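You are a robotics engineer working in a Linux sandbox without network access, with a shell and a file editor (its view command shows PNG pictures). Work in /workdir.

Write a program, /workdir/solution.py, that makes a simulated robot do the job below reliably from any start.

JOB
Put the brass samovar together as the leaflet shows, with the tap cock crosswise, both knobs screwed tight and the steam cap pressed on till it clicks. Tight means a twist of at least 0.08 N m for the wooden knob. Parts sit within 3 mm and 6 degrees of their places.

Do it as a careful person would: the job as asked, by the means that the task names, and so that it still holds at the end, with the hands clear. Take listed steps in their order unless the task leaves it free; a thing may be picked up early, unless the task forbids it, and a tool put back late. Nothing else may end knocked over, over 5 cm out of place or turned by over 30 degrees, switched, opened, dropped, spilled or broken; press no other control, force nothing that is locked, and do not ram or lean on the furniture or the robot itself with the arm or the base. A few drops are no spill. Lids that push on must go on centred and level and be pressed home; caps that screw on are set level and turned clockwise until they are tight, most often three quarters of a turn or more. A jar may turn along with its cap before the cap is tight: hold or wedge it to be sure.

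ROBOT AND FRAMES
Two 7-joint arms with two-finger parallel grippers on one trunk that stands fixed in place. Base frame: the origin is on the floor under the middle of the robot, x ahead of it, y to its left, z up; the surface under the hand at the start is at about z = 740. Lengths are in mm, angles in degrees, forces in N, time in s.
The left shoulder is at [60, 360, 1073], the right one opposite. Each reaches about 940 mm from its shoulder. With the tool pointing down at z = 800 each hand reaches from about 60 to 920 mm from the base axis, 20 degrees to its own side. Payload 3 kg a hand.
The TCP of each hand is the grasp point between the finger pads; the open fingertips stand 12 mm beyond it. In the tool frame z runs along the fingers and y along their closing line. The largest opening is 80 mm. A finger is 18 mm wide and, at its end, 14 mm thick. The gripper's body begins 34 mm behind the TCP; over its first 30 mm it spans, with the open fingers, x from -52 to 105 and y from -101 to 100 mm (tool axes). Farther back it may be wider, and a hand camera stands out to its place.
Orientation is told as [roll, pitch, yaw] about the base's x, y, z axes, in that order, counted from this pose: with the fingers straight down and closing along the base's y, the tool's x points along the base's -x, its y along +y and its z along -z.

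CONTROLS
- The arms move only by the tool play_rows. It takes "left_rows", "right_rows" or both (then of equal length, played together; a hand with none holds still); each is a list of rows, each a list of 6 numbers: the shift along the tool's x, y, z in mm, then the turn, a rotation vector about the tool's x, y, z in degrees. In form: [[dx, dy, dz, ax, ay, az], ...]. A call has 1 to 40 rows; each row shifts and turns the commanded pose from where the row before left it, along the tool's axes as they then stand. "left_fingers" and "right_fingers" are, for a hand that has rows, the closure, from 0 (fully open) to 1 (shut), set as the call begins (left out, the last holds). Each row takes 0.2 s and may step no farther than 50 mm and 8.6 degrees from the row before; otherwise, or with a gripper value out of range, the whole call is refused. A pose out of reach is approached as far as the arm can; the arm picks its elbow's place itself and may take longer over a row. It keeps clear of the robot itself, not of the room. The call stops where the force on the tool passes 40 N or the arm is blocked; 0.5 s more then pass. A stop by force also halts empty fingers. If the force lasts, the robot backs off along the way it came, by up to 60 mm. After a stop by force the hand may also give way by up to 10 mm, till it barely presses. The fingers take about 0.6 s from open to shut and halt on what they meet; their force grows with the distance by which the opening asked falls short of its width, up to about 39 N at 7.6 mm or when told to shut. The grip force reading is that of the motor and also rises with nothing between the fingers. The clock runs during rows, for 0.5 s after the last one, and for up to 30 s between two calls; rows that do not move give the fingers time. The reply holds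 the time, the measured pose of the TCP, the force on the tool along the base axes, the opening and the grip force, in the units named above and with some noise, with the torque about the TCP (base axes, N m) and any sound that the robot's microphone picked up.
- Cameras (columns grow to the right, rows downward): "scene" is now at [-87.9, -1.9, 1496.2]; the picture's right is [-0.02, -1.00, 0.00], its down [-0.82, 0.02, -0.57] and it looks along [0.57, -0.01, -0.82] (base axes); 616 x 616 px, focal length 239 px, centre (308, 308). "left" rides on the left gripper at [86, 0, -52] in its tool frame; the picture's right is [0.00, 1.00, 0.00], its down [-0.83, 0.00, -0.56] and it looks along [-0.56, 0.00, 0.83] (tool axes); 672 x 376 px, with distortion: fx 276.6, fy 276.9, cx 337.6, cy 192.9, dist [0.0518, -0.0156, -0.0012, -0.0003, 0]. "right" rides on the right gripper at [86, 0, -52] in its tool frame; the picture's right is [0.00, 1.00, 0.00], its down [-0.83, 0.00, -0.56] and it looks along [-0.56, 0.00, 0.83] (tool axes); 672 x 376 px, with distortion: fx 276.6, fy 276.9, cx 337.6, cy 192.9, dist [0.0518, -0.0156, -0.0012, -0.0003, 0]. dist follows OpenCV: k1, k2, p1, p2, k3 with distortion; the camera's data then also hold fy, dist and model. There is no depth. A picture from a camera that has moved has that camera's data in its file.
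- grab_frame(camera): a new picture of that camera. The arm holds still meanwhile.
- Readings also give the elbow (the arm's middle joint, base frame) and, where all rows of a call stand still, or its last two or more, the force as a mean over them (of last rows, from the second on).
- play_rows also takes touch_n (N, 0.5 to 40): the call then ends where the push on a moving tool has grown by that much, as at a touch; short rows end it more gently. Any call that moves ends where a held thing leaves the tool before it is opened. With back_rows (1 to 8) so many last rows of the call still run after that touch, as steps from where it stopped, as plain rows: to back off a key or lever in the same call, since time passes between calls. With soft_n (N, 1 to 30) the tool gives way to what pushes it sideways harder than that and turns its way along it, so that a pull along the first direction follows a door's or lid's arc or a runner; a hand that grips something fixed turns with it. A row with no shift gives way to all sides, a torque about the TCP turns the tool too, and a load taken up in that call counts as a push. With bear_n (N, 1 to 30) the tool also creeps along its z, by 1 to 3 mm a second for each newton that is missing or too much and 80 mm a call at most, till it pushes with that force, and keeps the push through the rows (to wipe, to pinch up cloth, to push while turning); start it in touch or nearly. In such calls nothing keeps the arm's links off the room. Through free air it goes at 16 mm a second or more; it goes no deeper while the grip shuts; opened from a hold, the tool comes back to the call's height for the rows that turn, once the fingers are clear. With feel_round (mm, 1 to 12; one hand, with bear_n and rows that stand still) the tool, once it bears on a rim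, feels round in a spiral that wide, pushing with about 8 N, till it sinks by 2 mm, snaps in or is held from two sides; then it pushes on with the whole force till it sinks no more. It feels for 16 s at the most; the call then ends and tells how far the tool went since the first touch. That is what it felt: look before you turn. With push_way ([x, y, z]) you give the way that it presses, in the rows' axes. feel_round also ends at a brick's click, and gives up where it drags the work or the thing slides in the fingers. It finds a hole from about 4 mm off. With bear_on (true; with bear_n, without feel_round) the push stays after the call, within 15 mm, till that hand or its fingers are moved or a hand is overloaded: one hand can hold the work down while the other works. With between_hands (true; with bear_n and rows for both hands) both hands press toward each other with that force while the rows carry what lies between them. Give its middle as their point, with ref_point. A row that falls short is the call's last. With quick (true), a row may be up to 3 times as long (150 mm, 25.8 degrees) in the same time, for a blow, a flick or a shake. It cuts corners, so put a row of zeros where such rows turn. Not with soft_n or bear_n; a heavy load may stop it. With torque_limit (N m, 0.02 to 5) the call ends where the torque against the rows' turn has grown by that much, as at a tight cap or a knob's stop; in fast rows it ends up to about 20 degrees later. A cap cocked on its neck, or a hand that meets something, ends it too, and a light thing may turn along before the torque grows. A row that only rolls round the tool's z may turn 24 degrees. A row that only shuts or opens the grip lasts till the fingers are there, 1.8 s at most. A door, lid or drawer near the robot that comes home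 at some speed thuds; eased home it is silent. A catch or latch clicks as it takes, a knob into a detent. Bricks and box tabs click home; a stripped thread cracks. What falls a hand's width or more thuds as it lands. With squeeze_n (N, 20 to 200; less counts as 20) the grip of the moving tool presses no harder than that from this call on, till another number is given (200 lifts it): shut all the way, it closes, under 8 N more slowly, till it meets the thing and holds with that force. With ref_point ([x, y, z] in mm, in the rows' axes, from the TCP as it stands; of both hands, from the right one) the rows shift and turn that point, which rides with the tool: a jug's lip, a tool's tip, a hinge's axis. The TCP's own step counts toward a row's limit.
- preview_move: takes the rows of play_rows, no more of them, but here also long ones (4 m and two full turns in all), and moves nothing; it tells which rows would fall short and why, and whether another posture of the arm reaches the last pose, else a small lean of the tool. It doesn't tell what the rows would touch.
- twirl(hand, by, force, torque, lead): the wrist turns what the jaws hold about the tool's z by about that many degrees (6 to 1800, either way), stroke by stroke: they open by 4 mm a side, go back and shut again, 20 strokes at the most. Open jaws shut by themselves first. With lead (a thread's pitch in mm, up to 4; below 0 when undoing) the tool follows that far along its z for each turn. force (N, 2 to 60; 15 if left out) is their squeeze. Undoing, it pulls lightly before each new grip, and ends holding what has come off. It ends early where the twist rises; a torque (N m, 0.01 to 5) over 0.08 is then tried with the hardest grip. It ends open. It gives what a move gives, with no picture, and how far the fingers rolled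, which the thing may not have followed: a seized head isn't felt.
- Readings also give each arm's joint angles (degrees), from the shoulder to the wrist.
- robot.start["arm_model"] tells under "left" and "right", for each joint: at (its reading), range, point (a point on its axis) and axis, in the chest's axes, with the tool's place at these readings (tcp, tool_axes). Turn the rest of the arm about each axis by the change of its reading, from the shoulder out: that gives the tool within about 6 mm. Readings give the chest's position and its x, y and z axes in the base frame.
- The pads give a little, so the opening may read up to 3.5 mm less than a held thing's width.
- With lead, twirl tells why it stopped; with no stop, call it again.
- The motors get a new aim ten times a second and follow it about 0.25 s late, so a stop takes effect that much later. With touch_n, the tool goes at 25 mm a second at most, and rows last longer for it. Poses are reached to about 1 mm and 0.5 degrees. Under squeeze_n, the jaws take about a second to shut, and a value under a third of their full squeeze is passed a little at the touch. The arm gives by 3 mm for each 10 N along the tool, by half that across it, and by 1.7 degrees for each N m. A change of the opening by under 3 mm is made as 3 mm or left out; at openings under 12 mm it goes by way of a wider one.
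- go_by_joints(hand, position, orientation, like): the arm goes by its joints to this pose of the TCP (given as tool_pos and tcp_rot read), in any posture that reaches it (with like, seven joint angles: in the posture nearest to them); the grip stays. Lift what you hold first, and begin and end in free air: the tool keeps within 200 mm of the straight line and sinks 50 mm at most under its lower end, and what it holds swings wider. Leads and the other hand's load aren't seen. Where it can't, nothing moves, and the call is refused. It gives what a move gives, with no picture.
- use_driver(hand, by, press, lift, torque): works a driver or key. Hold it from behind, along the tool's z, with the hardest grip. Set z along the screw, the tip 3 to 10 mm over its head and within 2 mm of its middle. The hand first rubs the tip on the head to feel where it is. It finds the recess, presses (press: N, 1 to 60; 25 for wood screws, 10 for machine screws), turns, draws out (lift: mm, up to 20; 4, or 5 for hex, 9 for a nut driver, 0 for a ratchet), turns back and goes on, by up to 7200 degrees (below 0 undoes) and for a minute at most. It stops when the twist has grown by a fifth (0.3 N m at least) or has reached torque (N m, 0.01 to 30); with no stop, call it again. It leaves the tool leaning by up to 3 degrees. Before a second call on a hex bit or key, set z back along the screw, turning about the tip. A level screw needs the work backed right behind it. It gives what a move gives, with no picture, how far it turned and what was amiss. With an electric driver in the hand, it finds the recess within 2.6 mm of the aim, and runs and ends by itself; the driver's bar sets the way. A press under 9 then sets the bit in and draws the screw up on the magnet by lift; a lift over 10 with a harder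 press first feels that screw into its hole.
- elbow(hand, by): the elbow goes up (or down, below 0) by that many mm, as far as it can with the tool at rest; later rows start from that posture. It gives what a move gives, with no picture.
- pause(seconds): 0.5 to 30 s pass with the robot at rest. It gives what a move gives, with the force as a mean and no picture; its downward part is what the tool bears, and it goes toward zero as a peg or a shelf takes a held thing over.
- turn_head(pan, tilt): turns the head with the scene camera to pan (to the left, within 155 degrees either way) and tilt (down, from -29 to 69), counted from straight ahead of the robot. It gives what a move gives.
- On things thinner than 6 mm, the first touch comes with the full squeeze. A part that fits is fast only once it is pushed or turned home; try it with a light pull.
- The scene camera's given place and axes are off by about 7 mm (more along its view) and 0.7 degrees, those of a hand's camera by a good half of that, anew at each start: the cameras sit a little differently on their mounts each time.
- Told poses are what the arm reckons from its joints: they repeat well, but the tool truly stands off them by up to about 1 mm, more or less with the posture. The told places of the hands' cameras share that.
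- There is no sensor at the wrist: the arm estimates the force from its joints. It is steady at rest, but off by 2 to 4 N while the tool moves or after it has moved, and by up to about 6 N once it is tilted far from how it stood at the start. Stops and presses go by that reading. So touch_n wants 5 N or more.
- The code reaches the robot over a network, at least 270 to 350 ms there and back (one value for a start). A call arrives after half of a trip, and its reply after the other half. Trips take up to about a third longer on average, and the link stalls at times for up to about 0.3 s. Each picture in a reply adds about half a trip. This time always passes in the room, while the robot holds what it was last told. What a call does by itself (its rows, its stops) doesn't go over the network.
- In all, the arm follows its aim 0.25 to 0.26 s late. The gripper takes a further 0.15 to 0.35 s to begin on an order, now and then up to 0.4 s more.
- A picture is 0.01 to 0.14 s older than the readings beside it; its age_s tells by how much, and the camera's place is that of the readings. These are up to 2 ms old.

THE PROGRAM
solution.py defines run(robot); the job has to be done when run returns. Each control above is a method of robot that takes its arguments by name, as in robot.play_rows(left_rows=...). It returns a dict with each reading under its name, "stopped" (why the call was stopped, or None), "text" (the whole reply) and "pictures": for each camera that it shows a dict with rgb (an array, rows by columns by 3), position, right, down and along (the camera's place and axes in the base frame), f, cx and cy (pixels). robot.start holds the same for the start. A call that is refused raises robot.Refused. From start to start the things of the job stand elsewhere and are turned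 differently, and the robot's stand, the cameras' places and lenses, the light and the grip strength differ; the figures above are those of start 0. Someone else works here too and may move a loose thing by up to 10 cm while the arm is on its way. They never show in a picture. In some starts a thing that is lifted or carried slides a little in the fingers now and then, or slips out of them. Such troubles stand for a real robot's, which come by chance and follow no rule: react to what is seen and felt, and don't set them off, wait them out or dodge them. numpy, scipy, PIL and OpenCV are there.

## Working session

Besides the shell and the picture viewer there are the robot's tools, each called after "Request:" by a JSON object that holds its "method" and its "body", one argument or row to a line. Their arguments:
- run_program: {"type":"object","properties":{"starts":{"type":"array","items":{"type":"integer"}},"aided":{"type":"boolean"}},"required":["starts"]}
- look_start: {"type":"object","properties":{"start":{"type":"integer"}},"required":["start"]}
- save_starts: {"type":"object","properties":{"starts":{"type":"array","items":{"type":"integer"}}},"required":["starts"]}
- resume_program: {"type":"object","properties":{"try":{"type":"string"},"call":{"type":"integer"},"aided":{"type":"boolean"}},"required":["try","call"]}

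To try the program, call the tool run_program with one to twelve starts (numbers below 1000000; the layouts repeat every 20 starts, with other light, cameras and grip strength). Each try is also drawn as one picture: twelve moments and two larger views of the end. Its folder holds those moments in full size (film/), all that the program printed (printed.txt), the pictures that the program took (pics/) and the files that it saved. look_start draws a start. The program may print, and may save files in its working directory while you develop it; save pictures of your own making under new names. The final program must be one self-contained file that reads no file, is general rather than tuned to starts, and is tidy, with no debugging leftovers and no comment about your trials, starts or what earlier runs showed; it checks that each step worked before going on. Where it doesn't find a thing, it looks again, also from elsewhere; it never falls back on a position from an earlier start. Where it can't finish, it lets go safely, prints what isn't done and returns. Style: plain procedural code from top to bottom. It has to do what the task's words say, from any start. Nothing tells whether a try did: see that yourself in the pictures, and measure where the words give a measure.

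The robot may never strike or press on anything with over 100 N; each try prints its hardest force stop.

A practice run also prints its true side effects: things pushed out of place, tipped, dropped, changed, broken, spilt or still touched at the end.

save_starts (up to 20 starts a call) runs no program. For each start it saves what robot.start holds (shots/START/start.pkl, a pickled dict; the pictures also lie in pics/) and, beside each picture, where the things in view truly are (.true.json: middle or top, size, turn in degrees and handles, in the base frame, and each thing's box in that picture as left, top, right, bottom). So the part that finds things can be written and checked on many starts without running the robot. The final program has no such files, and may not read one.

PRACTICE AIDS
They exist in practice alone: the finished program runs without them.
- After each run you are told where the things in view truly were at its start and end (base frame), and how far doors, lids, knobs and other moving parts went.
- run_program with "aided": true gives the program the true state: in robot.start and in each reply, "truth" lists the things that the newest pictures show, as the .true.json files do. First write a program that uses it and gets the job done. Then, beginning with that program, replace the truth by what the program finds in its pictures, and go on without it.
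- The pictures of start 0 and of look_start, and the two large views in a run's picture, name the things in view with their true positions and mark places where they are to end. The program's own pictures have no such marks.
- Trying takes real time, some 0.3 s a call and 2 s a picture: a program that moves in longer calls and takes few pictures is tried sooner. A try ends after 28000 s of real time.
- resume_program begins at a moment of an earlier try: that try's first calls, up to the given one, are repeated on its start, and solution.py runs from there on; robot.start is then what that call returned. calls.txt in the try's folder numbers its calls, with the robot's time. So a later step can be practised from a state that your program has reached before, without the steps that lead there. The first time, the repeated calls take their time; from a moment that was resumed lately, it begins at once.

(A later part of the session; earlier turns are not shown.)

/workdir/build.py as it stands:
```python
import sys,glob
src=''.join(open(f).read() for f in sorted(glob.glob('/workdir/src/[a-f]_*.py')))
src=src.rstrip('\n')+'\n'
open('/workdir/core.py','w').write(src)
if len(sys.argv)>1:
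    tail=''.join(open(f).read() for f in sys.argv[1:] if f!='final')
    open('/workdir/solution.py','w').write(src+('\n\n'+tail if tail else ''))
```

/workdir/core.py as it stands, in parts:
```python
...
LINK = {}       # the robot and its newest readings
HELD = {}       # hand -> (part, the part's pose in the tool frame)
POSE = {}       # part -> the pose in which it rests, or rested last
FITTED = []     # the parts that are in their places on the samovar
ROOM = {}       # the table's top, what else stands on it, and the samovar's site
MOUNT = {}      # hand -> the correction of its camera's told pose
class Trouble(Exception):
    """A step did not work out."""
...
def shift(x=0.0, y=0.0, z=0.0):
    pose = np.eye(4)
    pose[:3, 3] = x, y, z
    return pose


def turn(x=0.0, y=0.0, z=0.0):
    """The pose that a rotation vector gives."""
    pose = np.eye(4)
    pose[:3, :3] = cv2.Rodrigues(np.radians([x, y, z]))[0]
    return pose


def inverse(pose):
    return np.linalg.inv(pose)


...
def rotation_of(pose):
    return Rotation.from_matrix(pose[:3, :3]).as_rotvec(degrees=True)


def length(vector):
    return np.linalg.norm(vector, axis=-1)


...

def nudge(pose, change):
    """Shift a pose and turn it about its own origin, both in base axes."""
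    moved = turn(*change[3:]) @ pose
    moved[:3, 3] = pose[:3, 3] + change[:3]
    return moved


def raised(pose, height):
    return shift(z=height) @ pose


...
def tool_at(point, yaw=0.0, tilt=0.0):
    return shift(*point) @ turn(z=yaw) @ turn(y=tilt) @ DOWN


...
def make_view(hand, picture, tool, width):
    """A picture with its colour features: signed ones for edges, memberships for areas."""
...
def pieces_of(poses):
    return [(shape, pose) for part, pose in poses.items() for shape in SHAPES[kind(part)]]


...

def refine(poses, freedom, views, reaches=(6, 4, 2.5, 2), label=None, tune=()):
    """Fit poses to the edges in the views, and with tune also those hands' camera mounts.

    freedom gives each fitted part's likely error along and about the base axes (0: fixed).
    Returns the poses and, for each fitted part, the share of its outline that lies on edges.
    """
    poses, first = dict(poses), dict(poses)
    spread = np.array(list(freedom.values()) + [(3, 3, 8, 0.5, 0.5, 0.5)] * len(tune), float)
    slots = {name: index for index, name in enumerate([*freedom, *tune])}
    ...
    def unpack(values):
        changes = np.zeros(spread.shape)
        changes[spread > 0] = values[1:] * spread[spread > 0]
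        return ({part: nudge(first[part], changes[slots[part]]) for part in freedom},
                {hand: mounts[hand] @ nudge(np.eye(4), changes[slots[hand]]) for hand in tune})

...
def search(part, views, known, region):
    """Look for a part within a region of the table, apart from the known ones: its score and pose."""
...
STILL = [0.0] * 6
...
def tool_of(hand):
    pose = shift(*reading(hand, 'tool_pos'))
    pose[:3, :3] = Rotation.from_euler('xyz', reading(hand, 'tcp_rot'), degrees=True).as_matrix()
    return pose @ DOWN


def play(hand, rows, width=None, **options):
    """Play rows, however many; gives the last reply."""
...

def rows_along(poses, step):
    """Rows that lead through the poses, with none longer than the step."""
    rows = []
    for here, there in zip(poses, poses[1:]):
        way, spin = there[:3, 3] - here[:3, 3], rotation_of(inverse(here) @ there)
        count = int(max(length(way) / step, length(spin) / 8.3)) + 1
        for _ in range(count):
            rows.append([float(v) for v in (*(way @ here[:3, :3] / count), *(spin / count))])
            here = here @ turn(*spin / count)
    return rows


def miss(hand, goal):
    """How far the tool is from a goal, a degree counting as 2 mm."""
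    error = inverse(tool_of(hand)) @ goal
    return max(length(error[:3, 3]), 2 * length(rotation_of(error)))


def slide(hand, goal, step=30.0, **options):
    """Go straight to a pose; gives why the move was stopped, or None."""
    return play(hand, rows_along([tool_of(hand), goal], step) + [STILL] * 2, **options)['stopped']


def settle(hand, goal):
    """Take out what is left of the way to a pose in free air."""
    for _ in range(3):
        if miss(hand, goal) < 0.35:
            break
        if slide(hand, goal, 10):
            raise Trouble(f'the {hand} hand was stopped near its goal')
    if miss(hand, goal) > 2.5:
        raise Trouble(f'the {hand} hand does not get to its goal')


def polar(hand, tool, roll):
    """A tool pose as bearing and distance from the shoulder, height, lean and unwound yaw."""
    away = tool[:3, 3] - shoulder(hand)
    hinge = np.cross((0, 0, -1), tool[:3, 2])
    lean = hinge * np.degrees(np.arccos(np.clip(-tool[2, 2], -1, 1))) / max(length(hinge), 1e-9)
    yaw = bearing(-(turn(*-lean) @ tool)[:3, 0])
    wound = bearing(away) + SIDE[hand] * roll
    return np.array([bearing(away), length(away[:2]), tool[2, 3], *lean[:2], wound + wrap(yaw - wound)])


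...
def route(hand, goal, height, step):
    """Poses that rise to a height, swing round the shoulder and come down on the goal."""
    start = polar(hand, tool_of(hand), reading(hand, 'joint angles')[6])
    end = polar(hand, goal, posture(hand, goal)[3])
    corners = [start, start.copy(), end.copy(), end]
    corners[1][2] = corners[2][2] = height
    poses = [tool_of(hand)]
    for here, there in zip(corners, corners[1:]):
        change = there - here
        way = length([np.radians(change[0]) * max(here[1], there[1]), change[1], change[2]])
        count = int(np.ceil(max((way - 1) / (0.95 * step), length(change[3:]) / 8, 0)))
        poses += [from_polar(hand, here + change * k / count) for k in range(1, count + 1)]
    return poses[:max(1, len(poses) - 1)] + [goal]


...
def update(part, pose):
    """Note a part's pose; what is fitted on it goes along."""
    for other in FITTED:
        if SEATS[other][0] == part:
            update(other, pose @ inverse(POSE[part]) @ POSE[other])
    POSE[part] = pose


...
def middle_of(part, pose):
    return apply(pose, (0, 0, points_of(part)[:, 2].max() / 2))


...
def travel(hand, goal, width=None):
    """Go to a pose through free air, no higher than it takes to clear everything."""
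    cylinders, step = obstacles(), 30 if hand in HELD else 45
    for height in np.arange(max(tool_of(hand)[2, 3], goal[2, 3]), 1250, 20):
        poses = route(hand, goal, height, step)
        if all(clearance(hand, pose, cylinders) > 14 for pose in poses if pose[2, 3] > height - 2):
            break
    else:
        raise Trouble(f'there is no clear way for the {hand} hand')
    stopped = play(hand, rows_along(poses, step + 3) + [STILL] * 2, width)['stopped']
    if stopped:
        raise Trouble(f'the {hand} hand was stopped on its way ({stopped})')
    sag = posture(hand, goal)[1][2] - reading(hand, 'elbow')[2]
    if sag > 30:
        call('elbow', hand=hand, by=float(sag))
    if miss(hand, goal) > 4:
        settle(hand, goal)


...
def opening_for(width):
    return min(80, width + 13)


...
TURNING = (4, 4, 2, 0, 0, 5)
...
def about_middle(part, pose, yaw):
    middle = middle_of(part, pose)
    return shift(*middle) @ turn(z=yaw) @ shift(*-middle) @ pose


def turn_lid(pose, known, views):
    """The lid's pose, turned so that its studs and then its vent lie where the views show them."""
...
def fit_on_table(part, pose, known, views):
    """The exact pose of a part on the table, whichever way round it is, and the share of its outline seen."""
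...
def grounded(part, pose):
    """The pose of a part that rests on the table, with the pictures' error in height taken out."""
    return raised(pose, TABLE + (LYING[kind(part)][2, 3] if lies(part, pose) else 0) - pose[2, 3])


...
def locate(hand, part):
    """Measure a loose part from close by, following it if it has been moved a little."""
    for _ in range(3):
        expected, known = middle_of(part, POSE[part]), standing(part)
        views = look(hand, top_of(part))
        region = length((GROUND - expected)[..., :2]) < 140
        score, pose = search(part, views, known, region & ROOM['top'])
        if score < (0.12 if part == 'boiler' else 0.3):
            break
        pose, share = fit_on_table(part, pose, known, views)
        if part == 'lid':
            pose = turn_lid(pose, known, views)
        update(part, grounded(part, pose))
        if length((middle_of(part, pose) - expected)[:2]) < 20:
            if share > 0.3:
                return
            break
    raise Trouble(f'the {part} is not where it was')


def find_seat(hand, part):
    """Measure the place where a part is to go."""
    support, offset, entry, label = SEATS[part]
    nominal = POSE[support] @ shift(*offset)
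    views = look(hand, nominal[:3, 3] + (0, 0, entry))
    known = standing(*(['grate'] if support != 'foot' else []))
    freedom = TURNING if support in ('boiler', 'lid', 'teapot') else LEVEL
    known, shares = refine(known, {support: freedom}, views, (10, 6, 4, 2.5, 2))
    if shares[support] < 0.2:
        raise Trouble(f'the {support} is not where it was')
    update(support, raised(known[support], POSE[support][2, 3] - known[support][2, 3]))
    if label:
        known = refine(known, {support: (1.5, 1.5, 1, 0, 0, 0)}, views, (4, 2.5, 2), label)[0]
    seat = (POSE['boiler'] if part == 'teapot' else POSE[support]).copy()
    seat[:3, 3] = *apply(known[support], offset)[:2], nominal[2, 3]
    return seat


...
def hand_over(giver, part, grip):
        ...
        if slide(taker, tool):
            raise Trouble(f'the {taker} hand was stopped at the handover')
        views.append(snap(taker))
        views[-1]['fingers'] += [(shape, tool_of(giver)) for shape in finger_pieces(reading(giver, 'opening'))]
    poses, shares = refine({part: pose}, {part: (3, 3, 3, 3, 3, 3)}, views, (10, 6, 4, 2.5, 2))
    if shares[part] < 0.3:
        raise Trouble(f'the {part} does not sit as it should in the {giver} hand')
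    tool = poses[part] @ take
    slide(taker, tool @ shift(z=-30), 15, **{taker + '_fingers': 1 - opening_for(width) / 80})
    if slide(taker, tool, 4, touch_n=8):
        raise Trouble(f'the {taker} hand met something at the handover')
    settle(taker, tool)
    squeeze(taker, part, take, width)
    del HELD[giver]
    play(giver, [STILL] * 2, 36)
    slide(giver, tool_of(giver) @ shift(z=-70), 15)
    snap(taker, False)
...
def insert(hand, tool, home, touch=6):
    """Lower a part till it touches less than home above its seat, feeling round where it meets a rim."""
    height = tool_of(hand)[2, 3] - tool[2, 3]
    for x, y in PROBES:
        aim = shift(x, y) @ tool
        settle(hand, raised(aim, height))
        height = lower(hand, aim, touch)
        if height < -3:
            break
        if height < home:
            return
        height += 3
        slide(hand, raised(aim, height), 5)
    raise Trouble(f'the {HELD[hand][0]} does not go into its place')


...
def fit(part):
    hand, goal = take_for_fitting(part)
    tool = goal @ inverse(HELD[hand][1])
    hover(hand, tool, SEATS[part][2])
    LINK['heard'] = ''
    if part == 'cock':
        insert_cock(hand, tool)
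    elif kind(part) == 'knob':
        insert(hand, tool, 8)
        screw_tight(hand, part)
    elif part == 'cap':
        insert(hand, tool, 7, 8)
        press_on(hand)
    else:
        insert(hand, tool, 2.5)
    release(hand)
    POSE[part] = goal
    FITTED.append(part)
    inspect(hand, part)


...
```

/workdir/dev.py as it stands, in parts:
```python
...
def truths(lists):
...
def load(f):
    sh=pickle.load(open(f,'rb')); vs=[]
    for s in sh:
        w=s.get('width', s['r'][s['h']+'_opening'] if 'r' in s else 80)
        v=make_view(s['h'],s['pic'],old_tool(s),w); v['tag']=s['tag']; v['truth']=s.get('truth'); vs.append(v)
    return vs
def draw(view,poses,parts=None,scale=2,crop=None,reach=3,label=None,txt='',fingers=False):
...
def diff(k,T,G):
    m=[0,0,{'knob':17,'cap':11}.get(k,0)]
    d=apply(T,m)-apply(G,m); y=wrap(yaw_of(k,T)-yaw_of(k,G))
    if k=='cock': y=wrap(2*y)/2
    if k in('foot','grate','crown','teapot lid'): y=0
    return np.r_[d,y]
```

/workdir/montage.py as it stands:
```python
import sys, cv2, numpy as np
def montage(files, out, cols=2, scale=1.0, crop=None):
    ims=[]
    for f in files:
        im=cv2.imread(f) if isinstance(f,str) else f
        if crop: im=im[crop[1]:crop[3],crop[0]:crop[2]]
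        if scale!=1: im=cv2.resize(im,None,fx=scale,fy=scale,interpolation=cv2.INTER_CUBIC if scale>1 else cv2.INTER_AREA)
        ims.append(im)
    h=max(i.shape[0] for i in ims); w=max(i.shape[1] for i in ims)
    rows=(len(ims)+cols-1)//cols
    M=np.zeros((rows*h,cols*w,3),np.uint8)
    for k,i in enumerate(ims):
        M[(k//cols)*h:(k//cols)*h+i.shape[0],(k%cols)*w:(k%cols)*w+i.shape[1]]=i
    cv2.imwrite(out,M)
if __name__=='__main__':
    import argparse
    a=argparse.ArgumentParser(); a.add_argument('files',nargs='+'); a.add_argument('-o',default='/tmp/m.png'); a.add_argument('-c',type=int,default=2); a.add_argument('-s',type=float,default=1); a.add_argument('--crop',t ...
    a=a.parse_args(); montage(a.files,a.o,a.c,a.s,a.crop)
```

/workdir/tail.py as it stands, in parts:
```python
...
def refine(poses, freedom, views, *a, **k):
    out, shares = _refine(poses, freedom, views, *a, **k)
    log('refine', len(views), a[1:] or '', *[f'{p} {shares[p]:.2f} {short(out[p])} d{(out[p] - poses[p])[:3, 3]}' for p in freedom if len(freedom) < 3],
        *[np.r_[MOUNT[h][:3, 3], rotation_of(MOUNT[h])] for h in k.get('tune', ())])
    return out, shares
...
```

```bash
cd /workdir && cat >> dev.py <<'EOF'
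import os
def metas(run): return pickle.load(open(f'runs/{run}/meta.pkl','rb'))
def view_of(run,m,load=True):
    pic=dict(m['pic']); pic['rgb']=cv2.imread(f"runs/{run}/pics/{m['n']:03d}_{m['h']}.png")[:,:,::-1]
    v=make_view(m['h'],pic,m['tool'],m['width'])
    for d,k in ((POSE,'POSE'),(HELD,'HELD'),(MOUNT,'MOUNT')): d.clear(); d.update(m[k])
    FITTED[:]=m['FITTED']
    if load and m['h'] in HELD: p,hold=HELD[m['h']]; v['fingers']+=pieces_of({p:m['tool']@hold})
    v['truth']=m['truth']; v['tag']=m['tag']
    return v
EOF
sed -i 's/ and x not in (.clock., .text., .truth., .pictures.) and v is not None/ and "allow a turn" not in x and x not in ("clock", "text", "truth", "pictures") and v is not None/' tail.py
sed -n '/>hover left/,/#143/p' runs/013_start24/log.txt | sed 's/{"left joints.*//; s/, "left joints.*//' | grep "  \. " | cut -c1-230 | head -14
python3 - <<'EOF'
from dev import *
ims=[]
for run,ks in (('013_start24',(41,42)),('013_start100',None)):
    M=metas(run); ks=ks or [i for i,m in enumerate(M) if 'locate:left,boiler' in m['tag']][:2]
    vs=[view_of(run,M[k]) for k in ks]; G=truths(v['truth'] for v in vs)
    P,sh=refine(dict(POSE),{'boiler':TURNING},vs,(9,6,4,2.5,2)); print(sh,diff('boiler',POSE['boiler'],G['boiler']),diff('boiler',P['boiler'],G['boiler']))
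    ims+=[draw(v,P,['boiler'],1,reach=0) for v in vs]
montage(ims,'/tmp/m.png',2)
EOF
```

```text
   286 #125      . play_ l 16  <641.3 0.7 855.9 y150.0 l0.1> F [ 0.2  0.  -0.4] o 14.6 j7 -3.5 2 
   290 #127      . play_ l 10 {'touch_n': 7} <640.8 0.2 827.0 y150.0 l0.1> F [0.7 1.4 0.1] o 14.6 j7 -3.6 2 
   293 #128       . play_ l 16 {'touch_n': 6} <641.7 -0.1 809.4 y150.1 l0.1> F [ 0.6  0.3 -0.3] o 14.6 j7 -3.6 2 {'stopped': "stopped in row 12 (left hand): the force on the tool changed by as much as was asked; the commanded pose
   294 #129      . play_ l 3  <640.2 0.1 812.7 y150.1 l0.1> F [ 0.7  0.2 -0.4] o 14.6 j7 -3.5 2 
   296 #130      . play_ l 3  <640.2 0.1 812.7 y150.1 l0.1> F [ 0.7  0.1 -0.4] o 14.6 j7 -3.5 2 
   297 #131      . play_ l 3  <641.1 0.9 812.2 y150.1 l0.3> F [ 0.3 -0.4  0. ] o 14.6 j7 -3.7 2 
   299 #132      . play_ l 3  <640.3 -0.2 812.5 y150.1 l0.1> F [ 0.3 -0.2  0.4] o 14.6 j7 -3.5 2 
   301 #133       . play_ l 9 {'touch_n': 6} <640.7 -0.1 809.3 y150.2 l0.4> F [ 0.4 -0.2  0.9] o 14.6 j7 -3.2 2 {'stopped': "stopped in row 5 (left hand): the force on the tool changed by as much as was asked; the commanded pose n
   302 #134      . play_ l 3  <640.6 0.8 812.3 y149.7 l0.3> F [ 0.7  0.3 -0.8] o 14.6 j7 -4.3 1 
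   304 #135      . play_ l 3  <641.4 0.6 811.9 y149.7 l0.3> F [ 0.9  0.5 -0.8] o 14.6 j7 -4.3 1 
   305 #136      . play_ l 3  <642.4 -0.6 812.9 y150.2 l0.2> F [ 0.2  0.3 -0.8] o 14.6 j7 -3.4 2 
   306 #137      . play_ l 3  <641.4 0.6 811.8 y150.2 l0.2> F [ 0.4  0.5 -0.2] o 14.6 j7 -3.4 2 
   308 #138       . play_ l 8 {'touch_n': 6} <642.3 0.4 808.8 y150.1 l0.3> F [0.7 0.7 0.1] o 14.6 j7 -3.4 2 {'stopped': "stopped in row 4 (left hand): the force on the tool changed by as much as was asked; the commanded pose now l
   310 #139      . play_ l 3  <641.0 0.0 812.5 y149.6 l0.4> F [ 0.4  0.2 -0.7] o 14.6 j7 -4.1 1 [ WARN:0@0.243] global loadsave.cpp:275 findDecoder imread_('runs/013_start24/pics/178_left.png'): can't open/read file: check file path/integrity
Traceback (most recent call last):
  File "<stdin>", line 5, in <module>
  File "/workdir/dev.py", line 58, in view_of
    pic=dict(m['pic']); pic['rgb']=cv2.imread(f"runs/{run}/pics/{m['n']:03d}_{m['h']}.png")[:,:,::-1]
                                   ~~~~~~~~~~~~~~~~~~~~~~~~~~~~~~~~~~~~~~~~~~~~~~~~~~~~~~~~^^^^^^^^^^
TypeError: 'NoneType' object is not subscriptable
```

View /tmp/m.png

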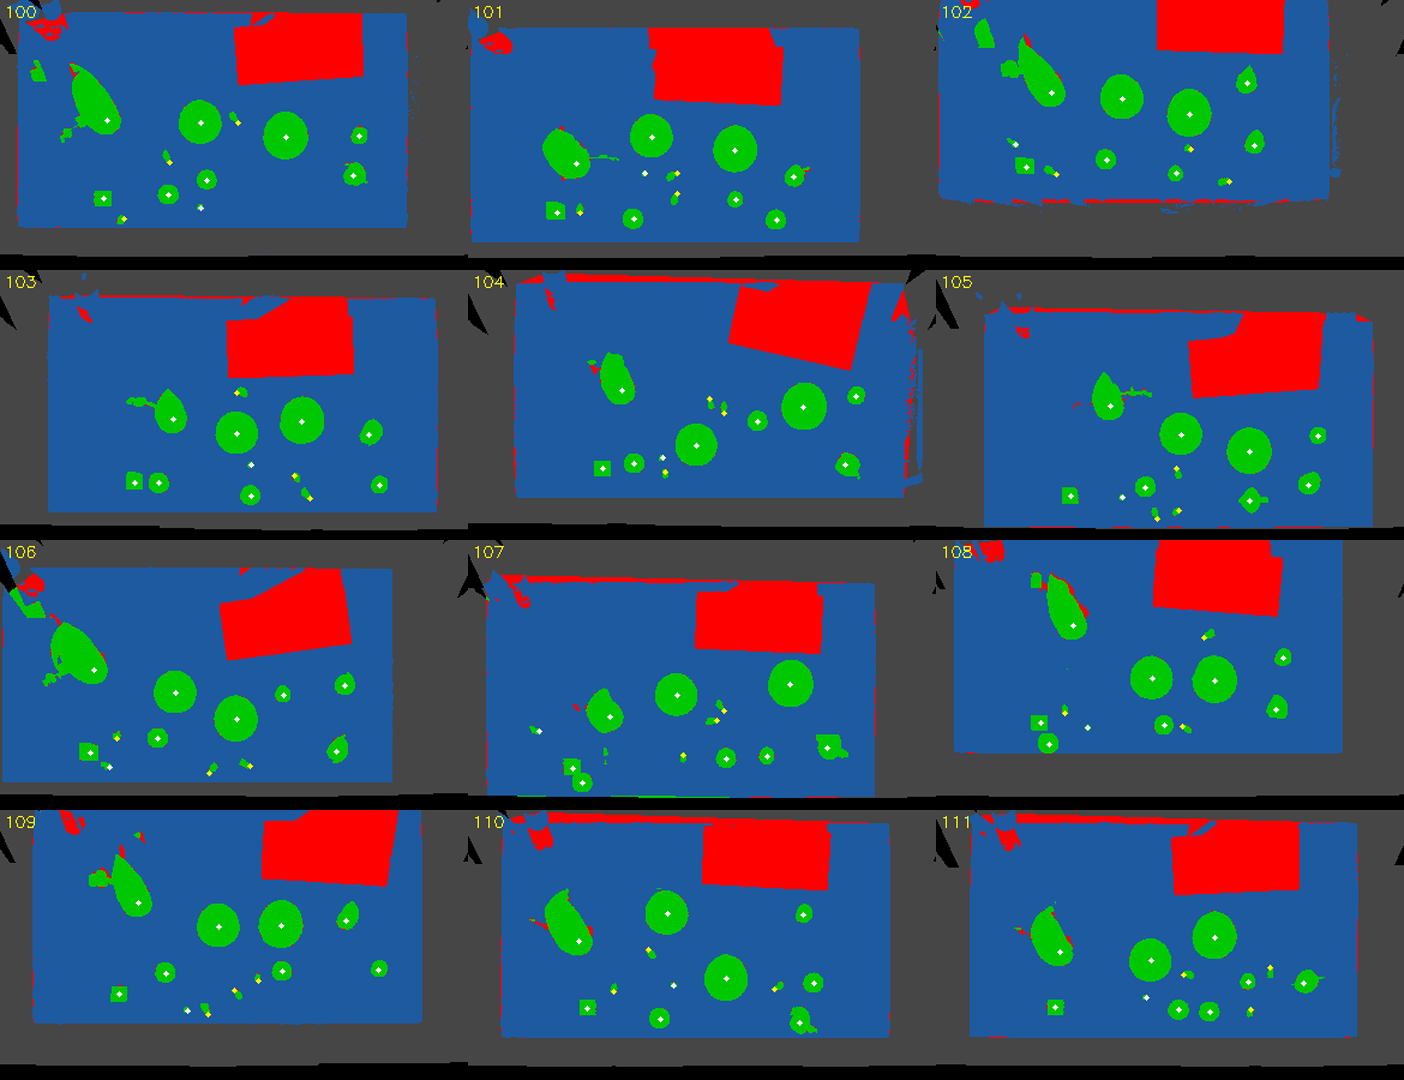

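```bash
cd /workdir && ls runs/013_start24/pics/*.png | wc -l; ls runs/013_start24/pics/*.png | xargs -n1 basename | tr '\n' ' ' | cut -c1-900; python3 -c "
from dev import *
print([m['n'] for m in metas('013_start24')])"; sed -n '/>hover left/,/#143/p' runs/013_start24/log.txt | grep stopped | head -1 | cut -c130-600
```

```text
90
000_left.png 000_right.png 000_scene.png 004_left.png 006_left.png 009_left.png 011_left.png 015_right.png 018_right.png 020_right.png 023_right.png 027_left.png 029_left.png 032_left.png 037_right.png 040_right.png 043_right.png 046_right.png 049_right.png 051_right.png 059_right.png 070_right.png 072_right.png 075_right.png 082_right.png 092_right.png 095_right.png 097_right.png 104_right.png 116_left.png 119_left.png 121_left.png 128_left.png 137_left.png 140_left.png 142_left.png 144_left.png 147_left.png 153_left.png 157_left.png 204_left.png 206_left.png 208_left.png 210_left.png 213_left.png 215_left.png 219_left.png 222_left.png 224_left.png 226_left.png 229_right.png 231_right.png 233_right.png 236_right.png 239_left.png 243_left.png 245_left.png 247_left.png 251_left.png 254_left.png 256_left.png 258_left.png 261_right.png 263_right.png 265_right.png 267_right.png 271_left.png 
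[4, 6, 8, 10, 13, 15, 17, 19, 22, 24, 26, 30, 32, 34, 36, 38, 40, 46, 54, 56, 58, 64, 72, 74, 76, 82, 92, 94, 96, 102, 110, 112, 114, 116, 118, 124, 127, 170, 172, 174, 176, 178, 180, 184, 186, 188, 190, 193, 195, 197, 199, 202, 205, 207, 209, 213, 215, 217, 219, 222, 224, 226, 228, 231, 233, 235, 237, 241, 243, 245, 247, 250, 252, 254, 256, 259, 261, 263, 265, 269, 271, 273, 275, 278, 280, 282, 284]
pped in row 12 (left hand): the force on the tool changed by as much as was asked; the commanded pose now lies on the row's line, as far along as the tool got", "left joints allow a turn about the tool's z of": [240.0, -140.0], 'stopped in row 12 (left hand)': "the force on the tool changed by as much as was asked; the commanded pose now lies on the row's line, as far along as the tool got"} 
```

```bash
cd /workdir && python3 - <<'EOF'
s=open('dev.py').read()
s=s.replace('''def metas(run): return pickle.load(open(f'runs/{run}/meta.pkl','rb'))''','''def metas(run):
    M=pickle.load(open(f'runs/{run}/meta.pkl','rb')); fs=sorted((f for f in glob.glob(f'runs/{run}/pics/*.png') if not os.path.basename(f).startswith('000')),key=lambda f:int(os.path.basename(f).split('_')[0]))
    for m,f in zip(M,fs[-len(M):]): m['file']=f
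    return M''').replace('''cv2.imread(f"runs/{run}/pics/{m['n']:03d}_{m['h']}.png")''',"cv2.imread(m['file'])")
open('dev.py','w').write(s)
EOF
cat > e9.py <<'EOF'
def run(robot):
    LINK.update(robot=robot, readings=robot.start, heard=''); np.set_printoptions(precision=2,suppress=True,linewidth=200)
    h='right'; C=[tool_of(h)]; out=open('log.txt','w')
    def go(goal,step,rest,tag,**k):
        rows=rows_along([C[0],goal],step) if goal is not None else []
        play(h,rows+[STILL]*rest,**k)
        if goal is not None: C[0]=goal
        T=tool_of(h); print(tag,len(rows),rest,(T-C[0])[:3,3],rotation_of(T@inverse(C[0])),file=out,flush=True)
    G=tool_at((560,-200,1060))
    go(G,40,2,'big'); go(None,0,2,'still'); go(None,0,8,'still')
    for k in range(3): go(shift(0.01*k+.01)@G,5,2,'tiny')
    for d in (.3,.6,1,.6,0,-1,0): go(shift(d)@G,5,2,f'x{d}')
    for d in (.3,.6,1,0): go(shift(0,d)@G,5,5,f'y{d}')
    for k in range(3): go(raised(G,-20),2,2,'down'); go(G,5,2,'up')
    for k in range(3): go(raised(G,-20),2,2,'down touch',touch_n=6); go(G,5,2,'up')
    for d in range(6): go(raised(G,-4*d-4),2,0,'step')
    for k in range(3): go(raised(G,-20),2,0,'down0'); go(None,0,2,'still'); go(G,5,0,'up0')
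    for k in range(2): go(shift(0,80)@G,30,2,'far'); go(G,30,2,'back')
EOF
python3 build.py e9.py; python3 - <<'EOF'
from dev import *
ims=[]
for run,ks in (('013_start24',(41,42)),('013_start100',None)):
    M=metas(run); ks=ks or [i for i,m in enumerate(M) if 'locate:left,boiler' in m['tag']][:2]
    vs=[view_of(run,M[k]) for k in ks]; G=truths(v['truth'] for v in vs)
    P,sh=refine(dict(POSE),{'boiler':TURNING},vs,(9,6,4,2.5,2)); print(sh,diff('boiler',POSE['boiler'],G['boiler']),diff('boiler',P['boiler'],G['boiler']))
    ims+=[draw(v,P,['boiler'],1,reach=0) for v in vs]
montage(ims,'/tmp/m.png',2)
EOF
```

```text
{'boiler': np.float64(0.5606060606060606)} [-2.68 -1.3   0.    0.26] [-0.73  0.04 -0.2   0.16]
{'boiler': np.float64(0.6378504672897196)} [-4.94  1.23  0.   -0.59] [-0.44  1.53 -0.48 -0.78]
```

Request:
{"method": "run_program", "body": {
  "starts": [24],
  "aided": true
}}

```text
start 24: the program ran to its end; ended at 95 s after 48 calls; force stops 0; side effects: none; picture: runs/014_start24/film.png
truly, at the start (base frame, mm): samovar foot middle [555.0, 36.0, 771.0], turned 170.0 degrees; fire grate middle [495.0, 243.0, 753.0], turned 90.0 degrees; samovar boiler middle [701.0, 287.0, 824.0], turned -86.0 degrees; tap cock middle [515.0, 153.0, 769.0], turned 86.0 degrees; samovar lid middle [680.0, -321.0, 754.0], turned -86.0 degrees; samovar crown middle [634.0, -168.0, 760.0], turned -55.0 degrees; small teapot middle [496.0, -454.0, 776.0], turned -152.0 degrees; small teapot lid middle [717.0, -495.0, 755.0], turned 155.0 degrees; wooden knob middle [698.0, -11.0, 751.0], turned -160.0 degrees; wooden knob middle [681.0, -55.0, 751.0], turned 0.0 degrees; steam cap middle [458.0, 142.0, 748.0], turned 179.0 degrees;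 leaflet middle [940.0, -293.0, 873.0], turned -103.0 degrees
truly, at the end (base frame, mm): samovar foot middle [555.0, 36.0, 771.0], turned 170.0 degrees; fire grate middle [495.0, 243.0, 753.0], turned 90.0 degrees; samovar boiler middle [701.0, 287.0, 824.0], turned -86.0 degrees; tap cock middle [515.0, 153.0, 769.0], turned 86.0 degrees; samovar lid middle [680.0, -321.0, 754.0], turned -86.0 degrees; samovar crown middle [634.0, -168.0, 760.0], turned -55.0 degrees; small teapot middle [496.0, -454.0, 776.0], turned -152.0 degrees; small teapot lid middle [717.0, -495.0, 755.0], turned 155.0 degrees; wooden knob middle [698.0, -11.0, 751.0], turned -160.0 degrees; wooden knob middle [681.0, -55.0, 751.0], turned 0.0 degrees; steam cap middle [458.0, 142.0, 748.0], turned 179.0 degrees
```

```bash
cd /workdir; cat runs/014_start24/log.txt
```

```text
big 4 2 [ 0.1  0.4 -0.4] [0. 0. 0.]
still 0 2 [ 0.2  0.3 -0.5] [0. 0. 0.]
still 0 8 [ 0.2  0.3 -0.5] [0. 0. 0.]
tiny 1 2 [ 0.19  0.3  -0.5 ] [0. 0. 0.]
tiny 1 2 [ 0.18  0.3  -0.5 ] [0. 0. 0.]
tiny 1 2 [ 0.17  0.3  -0.5 ] [0. 0. 0.]
x0.3 1 2 [-0.1  0.3 -0.5] [0. 0. 0.]
x0.6 1 2 [-0.4  0.3 -0.5] [0. 0. 0.]
x1 1 2 [ 0.   0.2 -0.6] [0. 0. 0.]
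x0.6 1 2 [ 0.4  0.2 -0.6] [0. 0. 0.]
x0 1 2 [ 0.2  0.1 -0.3] [0. 0. 0.]
x-1 1 2 [ 0.3  0.4 -0.3] [0. 0. 0.]
x0 1 2 [ 0.4  0.1 -0.3] [0. 0. 0.]
y0.3 1 5 [ 0.3 -0.2 -0.3] [0. 0. 0.]
y0.6 1 5 [ 0.3 -0.4 -0.3] [0. 0. 0.]
y1 1 5 [ 0.3  0.  -0.6] [0. 0. 0.]
y0 1 5 [ 0.3  0.2 -0.4] [0. 0. 0.]
down 11 2 [0.3 0.1 0.1] [0. 0. 0.]
up 5 2 [ 0.5  0.  -0.1] [0. 0. 0.]
down 11 2 [ 0.2 -0.4  0.3] [0. 0. 0.]
up 5 2 [ 0.7 -0.3 -0.1] [0. 0. 0.]
down 11 2 [ 0.1 -0.2  1. ] [0. 0. 0.]
up 5 2 [ 0.2 -0.2  0.9] [0. 0. 0.]
down touch 11 2 [0.3 0.1 1. ] [ 0.   0.  -0.1]
up 5 2 [0.5 0.2 0.6] [ 0.   0.  -0.1]
down touch 11 2 [ 0.1 -0.2  1.3] [0. 0. 0.]
up 5 2 [0.2 0.  0.6] [0. 0. 0.]
down touch 11 2 [ 0.2 -0.2  1.3] [0. 0. 0.]
up 5 2 [ 0.4 -0.1  1. ] [0. 0. 0.]
step 3 0 [ 0.6 -0.2  1.2] [0. 0. 0.]
step 3 0 [-0.3 -0.2  1.8] [0. 0. 0.]
step 3 0 [ 0.  -0.1  1.6] [0. 0. 0.]
step 3 0 [-0.1 -0.2  1.7] [0. 0. 0.]
step 3 0 [-0.2 -0.1  1.8] [0. 0. 0.]
step 3 0 [-0.1 -0.1  1.9] [0. 0. 0.]
down0 3 0 [-0.2 -0.1  1.6] [0. 0. 0.]
still 0 2 [-0.2  0.   1.5] [0. 0. 0.]
up0 5 0 [ 0.2 -0.3  1.3] [ 0.   0.  -0.1]
down0 11 0 [ 0.  -0.4  1.7] [0.  0.1 0. ]
still 0 2 [ 0.  -0.3  2. ] [0. 0. 0.]
up0 5 0 [0.3 0.1 2.4] [ 0.   0.  -0.1]
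down0 11 0 [0.5 0.3 2.3] [0. 0. 0.]
still 0 2 [0.6 0.3 2.3] [0. 0. 0.]
up0 5 0 [0.6 0.1 1.6] [ 0.   0.  -0.1]
far 3 2 [0.  0.  2.1] [ 0.   0.  -0.1]
back 3 2 [ 0.3 -0.1  2.4] [0. 0. 0.]
far 3 2 [-0.1  0.7  1.8] [0. 0. 0.]
back 3 2 [ 0.2 -0.2  2.5] [0. 0. 0.]
```

View /tmp/m.png

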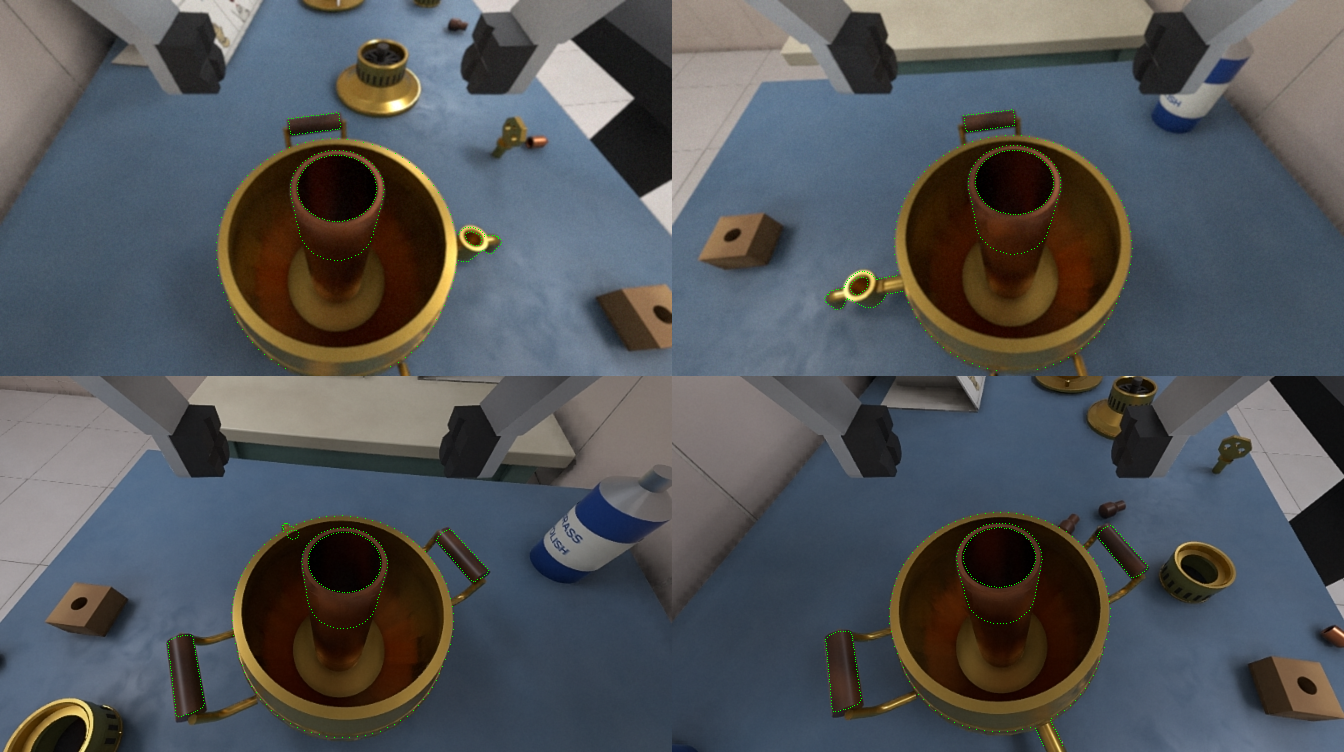

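```bash
cd /workdir && for s in 24 100 105 107; do echo $s $(grep -E ">set_down|>insert|<lower" runs/013_start$s/log.txt | awk '{ if ($3=="<lower") printf "%s ",$4; else printf "| %s ",$3 }') $(grep -E "<release" runs/013_start$s/log.txt | awk '{printf "%s ",$4}'); done; grep -A12 ">pick left grate" runs/013_start24/log.txt | cut -c1-130 | tail -8; python3 - <<'EOF'
from dev import *
M=metas('013_start24'); ims=[]
for k in (35,36,37):
    v=view_of('013_start24',M[k],False); P=dict(POSE)
    if k<37: P['grate']=v['tool']@HELD['left'][1]
    ims.append(draw(v,P,['grate'] if k<37 else ['foot'],2.5,crop=440,reach=0))
    print([ (t['centre'],t['foot_top_z'],t['tilt']) for t in v['truth'] if 'grate' in t['name']], v['tool'][:3,3])
montage(ims,'/tmp/m.png',3)
EOF
```

```text
24 | >set_down 0.00 | >set_down 0.10 | >set_down -0.40 | >set_down 0.50 | >insert 3.40 3.30 2.80 2.70 2.70 2.60 2.50 2.50 2.20 (crown (knob (knob (foot (grate
100 | >set_down 0.90 | >set_down -0.85 | >set_down 0.00 | >insert 0.10 (crown (knob (foot (grate
105 | >set_down -0.60 | >insert 0.90 (knob (grate
107 | >set_down | >set_down 0.40 | >set_down 0.30 | >insert -0.10 (knob (foot (grate
   275 #119      . play_ l 3  <495.1 242.8 759.4 y150.3 l0.2> F [ 1.   0.7 -0.1] o 27.6 j7 -26.7 -15 {"left joints allow a turn ab
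   277 #120      . play_ l 3  <495.4 243.2 760.7 y149.9 l0.1> F [0.7 0.4 0.3] o 27.6 j7 -27.5 -15 {"left joints allow a turn about
   278 #121      . play_ l 3  <495.3 243.2 759.7 y149.9 l0.1> F [1.  1.  0.5] o 27.6 j7 -27.6 -15 {"left joints allow a turn about
   280 #122      . play_ l 2 {'left_fingers': 1.0} <495.3 242.8 759.8 y149.9 l0.1> F [0.5 1.  0.6] o 14.6 j7 -27.5 -15 {"left join
   280 #123    snap 35 left
   282 #124      . play_ l 6  <494.4 242.9 795.0 y149.9 l0.1> F [ 0.3  0.8 -0.2] o 14.6 j7 -24.8 -15 {"left joints allow a turn ab
   282 #124   >hover left <640.6 0.2 806.0 y150.0 l0.0> 16
   286 #125      . play_ l 16  <641.3 0.7 855.9 y150.0 l0.1> F [ 0.2  0.  -0.4] o 14.6 j7 -3.5 2 {"left joints allow a turn about 
[([495.0, 244.0, 753.0], [740.0, 766.0], 0)] [495.3 242.8 759.8]
[([641.0, 1.0, 846.0], [831.0, 862.0], 3)] [641.3   0.7 855.9]
[([644.0, 1.0, 799.0], [786.0, 812.0], 0)] [640.5   0.6 881.2]
```

View /tmp/m.png

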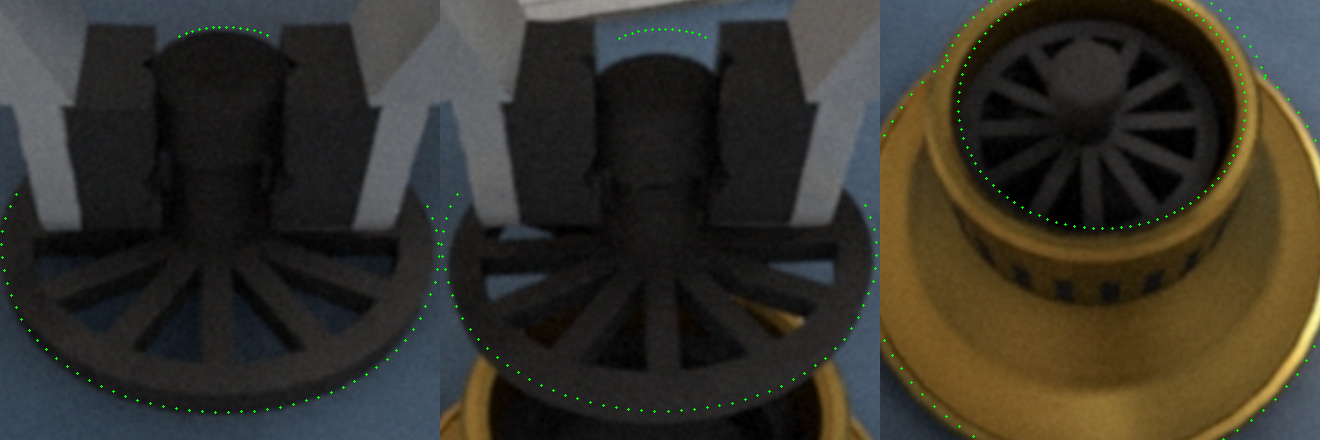

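```bash
cd /workdir
python3 - <<'EOF'
s=open('src/a_base.py').read()
s=s.replace("HELD = {} ","AIM = {}        # hand -> the pose that it was last sent to, while it is known\nHELD = {} ")
s=s.replace('''def nudge(pose, change):
    """Shift a pose and turn it about its own origin, both in base axes."""
    moved = turn(*change[3:]) @ pose
    moved[:3, 3] = pose[:3, 3] + change[:3]
    return moved
''','''def nudge(pose, change, pivot=None):
    """Shift a pose and turn it about a pivot (its own origin if none), both in base axes."""
    pivot = pose[:3, 3] if pivot is None else pivot
    return shift(*pivot + change[:3]) @ turn(*change[3:]) @ shift(*-pivot) @ pose
''')
open('src/a_base.py','w').write(s)
s=open('src/b_vision.py').read()
s=s.replace("label=None, tune=()):","label=None, tune=(), pivot=None):").replace("nudge(first[part], changes[slots[part]])","nudge(first[part], changes[slots[part]], pivot)")
open('src/b_vision.py','w').write(s)
s=open('src/c_motion.py').read()
old=s[s.index("def rows_along"):s.index("def polar")]
new='''def rows_along(poses, step):
    """Rows that lead through the poses. They are given in tenths; each makes up for the last one's rounding."""
    rows, here = [], poses[0]
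    for start, end in zip(poses, poses[1:]):
        way, spin = (end - start)[:3, 3], rotation_of(inverse(start) @ end)
        count = int(max(length(way) / step, length(spin) / 8.3)) + 1
        for share in np.arange(1, count + 1) / count:
            change = inverse(here) @ shift(*way * share) @ start @ turn(*spin * share)
            rows.append([round(float(value), 1) for value in (*change[:3, 3], *rotation_of(change))])
            here = here @ shift(*rows[-1][:3]) @ turn(*rows[-1][3:])
    return rows


def miss(hand, goal):
    """How far the tool is from a goal, a degree counting as 2 mm."""
    error = inverse(tool_of(hand)) @ goal
    return max(length(error[:3, 3]), 2 * length(rotation_of(error)))


def origin(hand):
    """Where the next rows start from. The joints' play is averaged out; a load's sag is not."""
    if hand not in AIM or miss(hand, AIM[hand]) > 1.5:
        return tool_of(hand)
    error = inverse(AIM[hand]) @ tool_of(hand)
    return AIM[hand] @ nudge(np.eye(4), 0.4 * np.r_[error[:3, 3], rotation_of(error)])


def follow(hand, poses, step, **options):
    """Go through the poses; gives why the move was stopped, or None."""
    stopped = play(hand, rows_along([origin(hand), *poses], step) + [STILL], **options)['stopped']
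    AIM[hand] = tool_of(hand) if stopped else poses[-1]
    return stopped


def slide(hand, goal, step=30.0, **options):
    return follow(hand, [goal], step, **options)


def settle(hand, goal):
    """Take out what is left of the way to a pose in free air."""
    for limit in (0.5, 0.7, 0.9):
        if miss(hand, goal) > limit and slide(hand, goal, 10):
            raise Trouble(f'the {hand} hand was stopped near its goal')
    if miss(hand, goal) > 2.5:
        raise Trouble(f'the {hand} hand does not get to its goal')


'''
s=s.replace(old,new)
s=s.replace("    poses = [tool_of(hand)]\n    for here, there in zip(corners","    poses = []\n    for here, there in zip(corners").replace("return poses[:max(1, len(poses) - 1)] + [goal]","return poses[:-1] + [goal]")
open('src/c_motion.py','w').write(s)
s=open('src/d_plan.py').read()
s=s.replace("stopped = play(hand, rows_along(poses, step + 3) + [STILL] * 2, width)['stopped']","stopped = follow(hand, poses, step + 3, width=width)")
open('src/d_plan.py','w').write(s)
s=open('src/e_look.py').read()
old=s[s.index("        score, pose = search(part, views, known, region & ROOM['top'])"):s.index("def find_seat")]
new='''        guesses = [POSE[part], search(part, views, known, region & ROOM['top'])[1]]
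        pose, share = max((fit_on_table(part, guess, known, views) for guess in guesses if guess is not None),
                          key=lambda fit: fit[1])
        if share < 0.35:
            break
        update(part, grounded(part, turn_lid(pose, known, views) if part == 'lid' else pose))
        if length((middle_of(part, pose) - expected)[:2]) < 20:
            return
    raise Trouble(f'the {part} is not where it was')


'''
s=s.replace(old,new)
s=s.replace('''    middle = middle_of(part, pose)
    return shift(*middle) @ turn(z=yaw) @ shift(*-middle) @ pose
''','''    return nudge(pose, np.array([0, 0, 0, 0, 0, yaw]), middle_of(part, pose))
''')
open('src/e_look.py','w').write(s)
s=open('src/f_task.py').read()
s=s.replace("**{taker + '_fingers': 1 - opening_for(width) / 80}","width=opening_for(width)")
s=s.replace("        insert(hand, tool, 2.5)\n","        insert(hand, tool, {'lid': 3.2, 'teapot lid': 3.8, 'boiler': 4.5}.get(part, 7))\n")
s=s.replace("        if height < -3:\n            break\n","")
open('src/f_task.py','w').write(s)
EOF
python3 build.py tail.py && python3 -c "
from core import *
A=tool_at((500,100,900),20,10); B=tool_at((600,-100,950),-120,0); r=rows_along([A,B],30); T=A
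for x in r: T=T@shift(*x[:3])@turn(*x[3:])
print(len(r),(T-B).round(2)[:3], max(length(np.array(x[3:])) for x in r))"
```

```text
17 [[ 0.   -0.   -0.    0.04]
 [-0.   -0.    0.   -0.02]
 [ 0.   -0.    0.   -0.02]] 8.334866525625952
```

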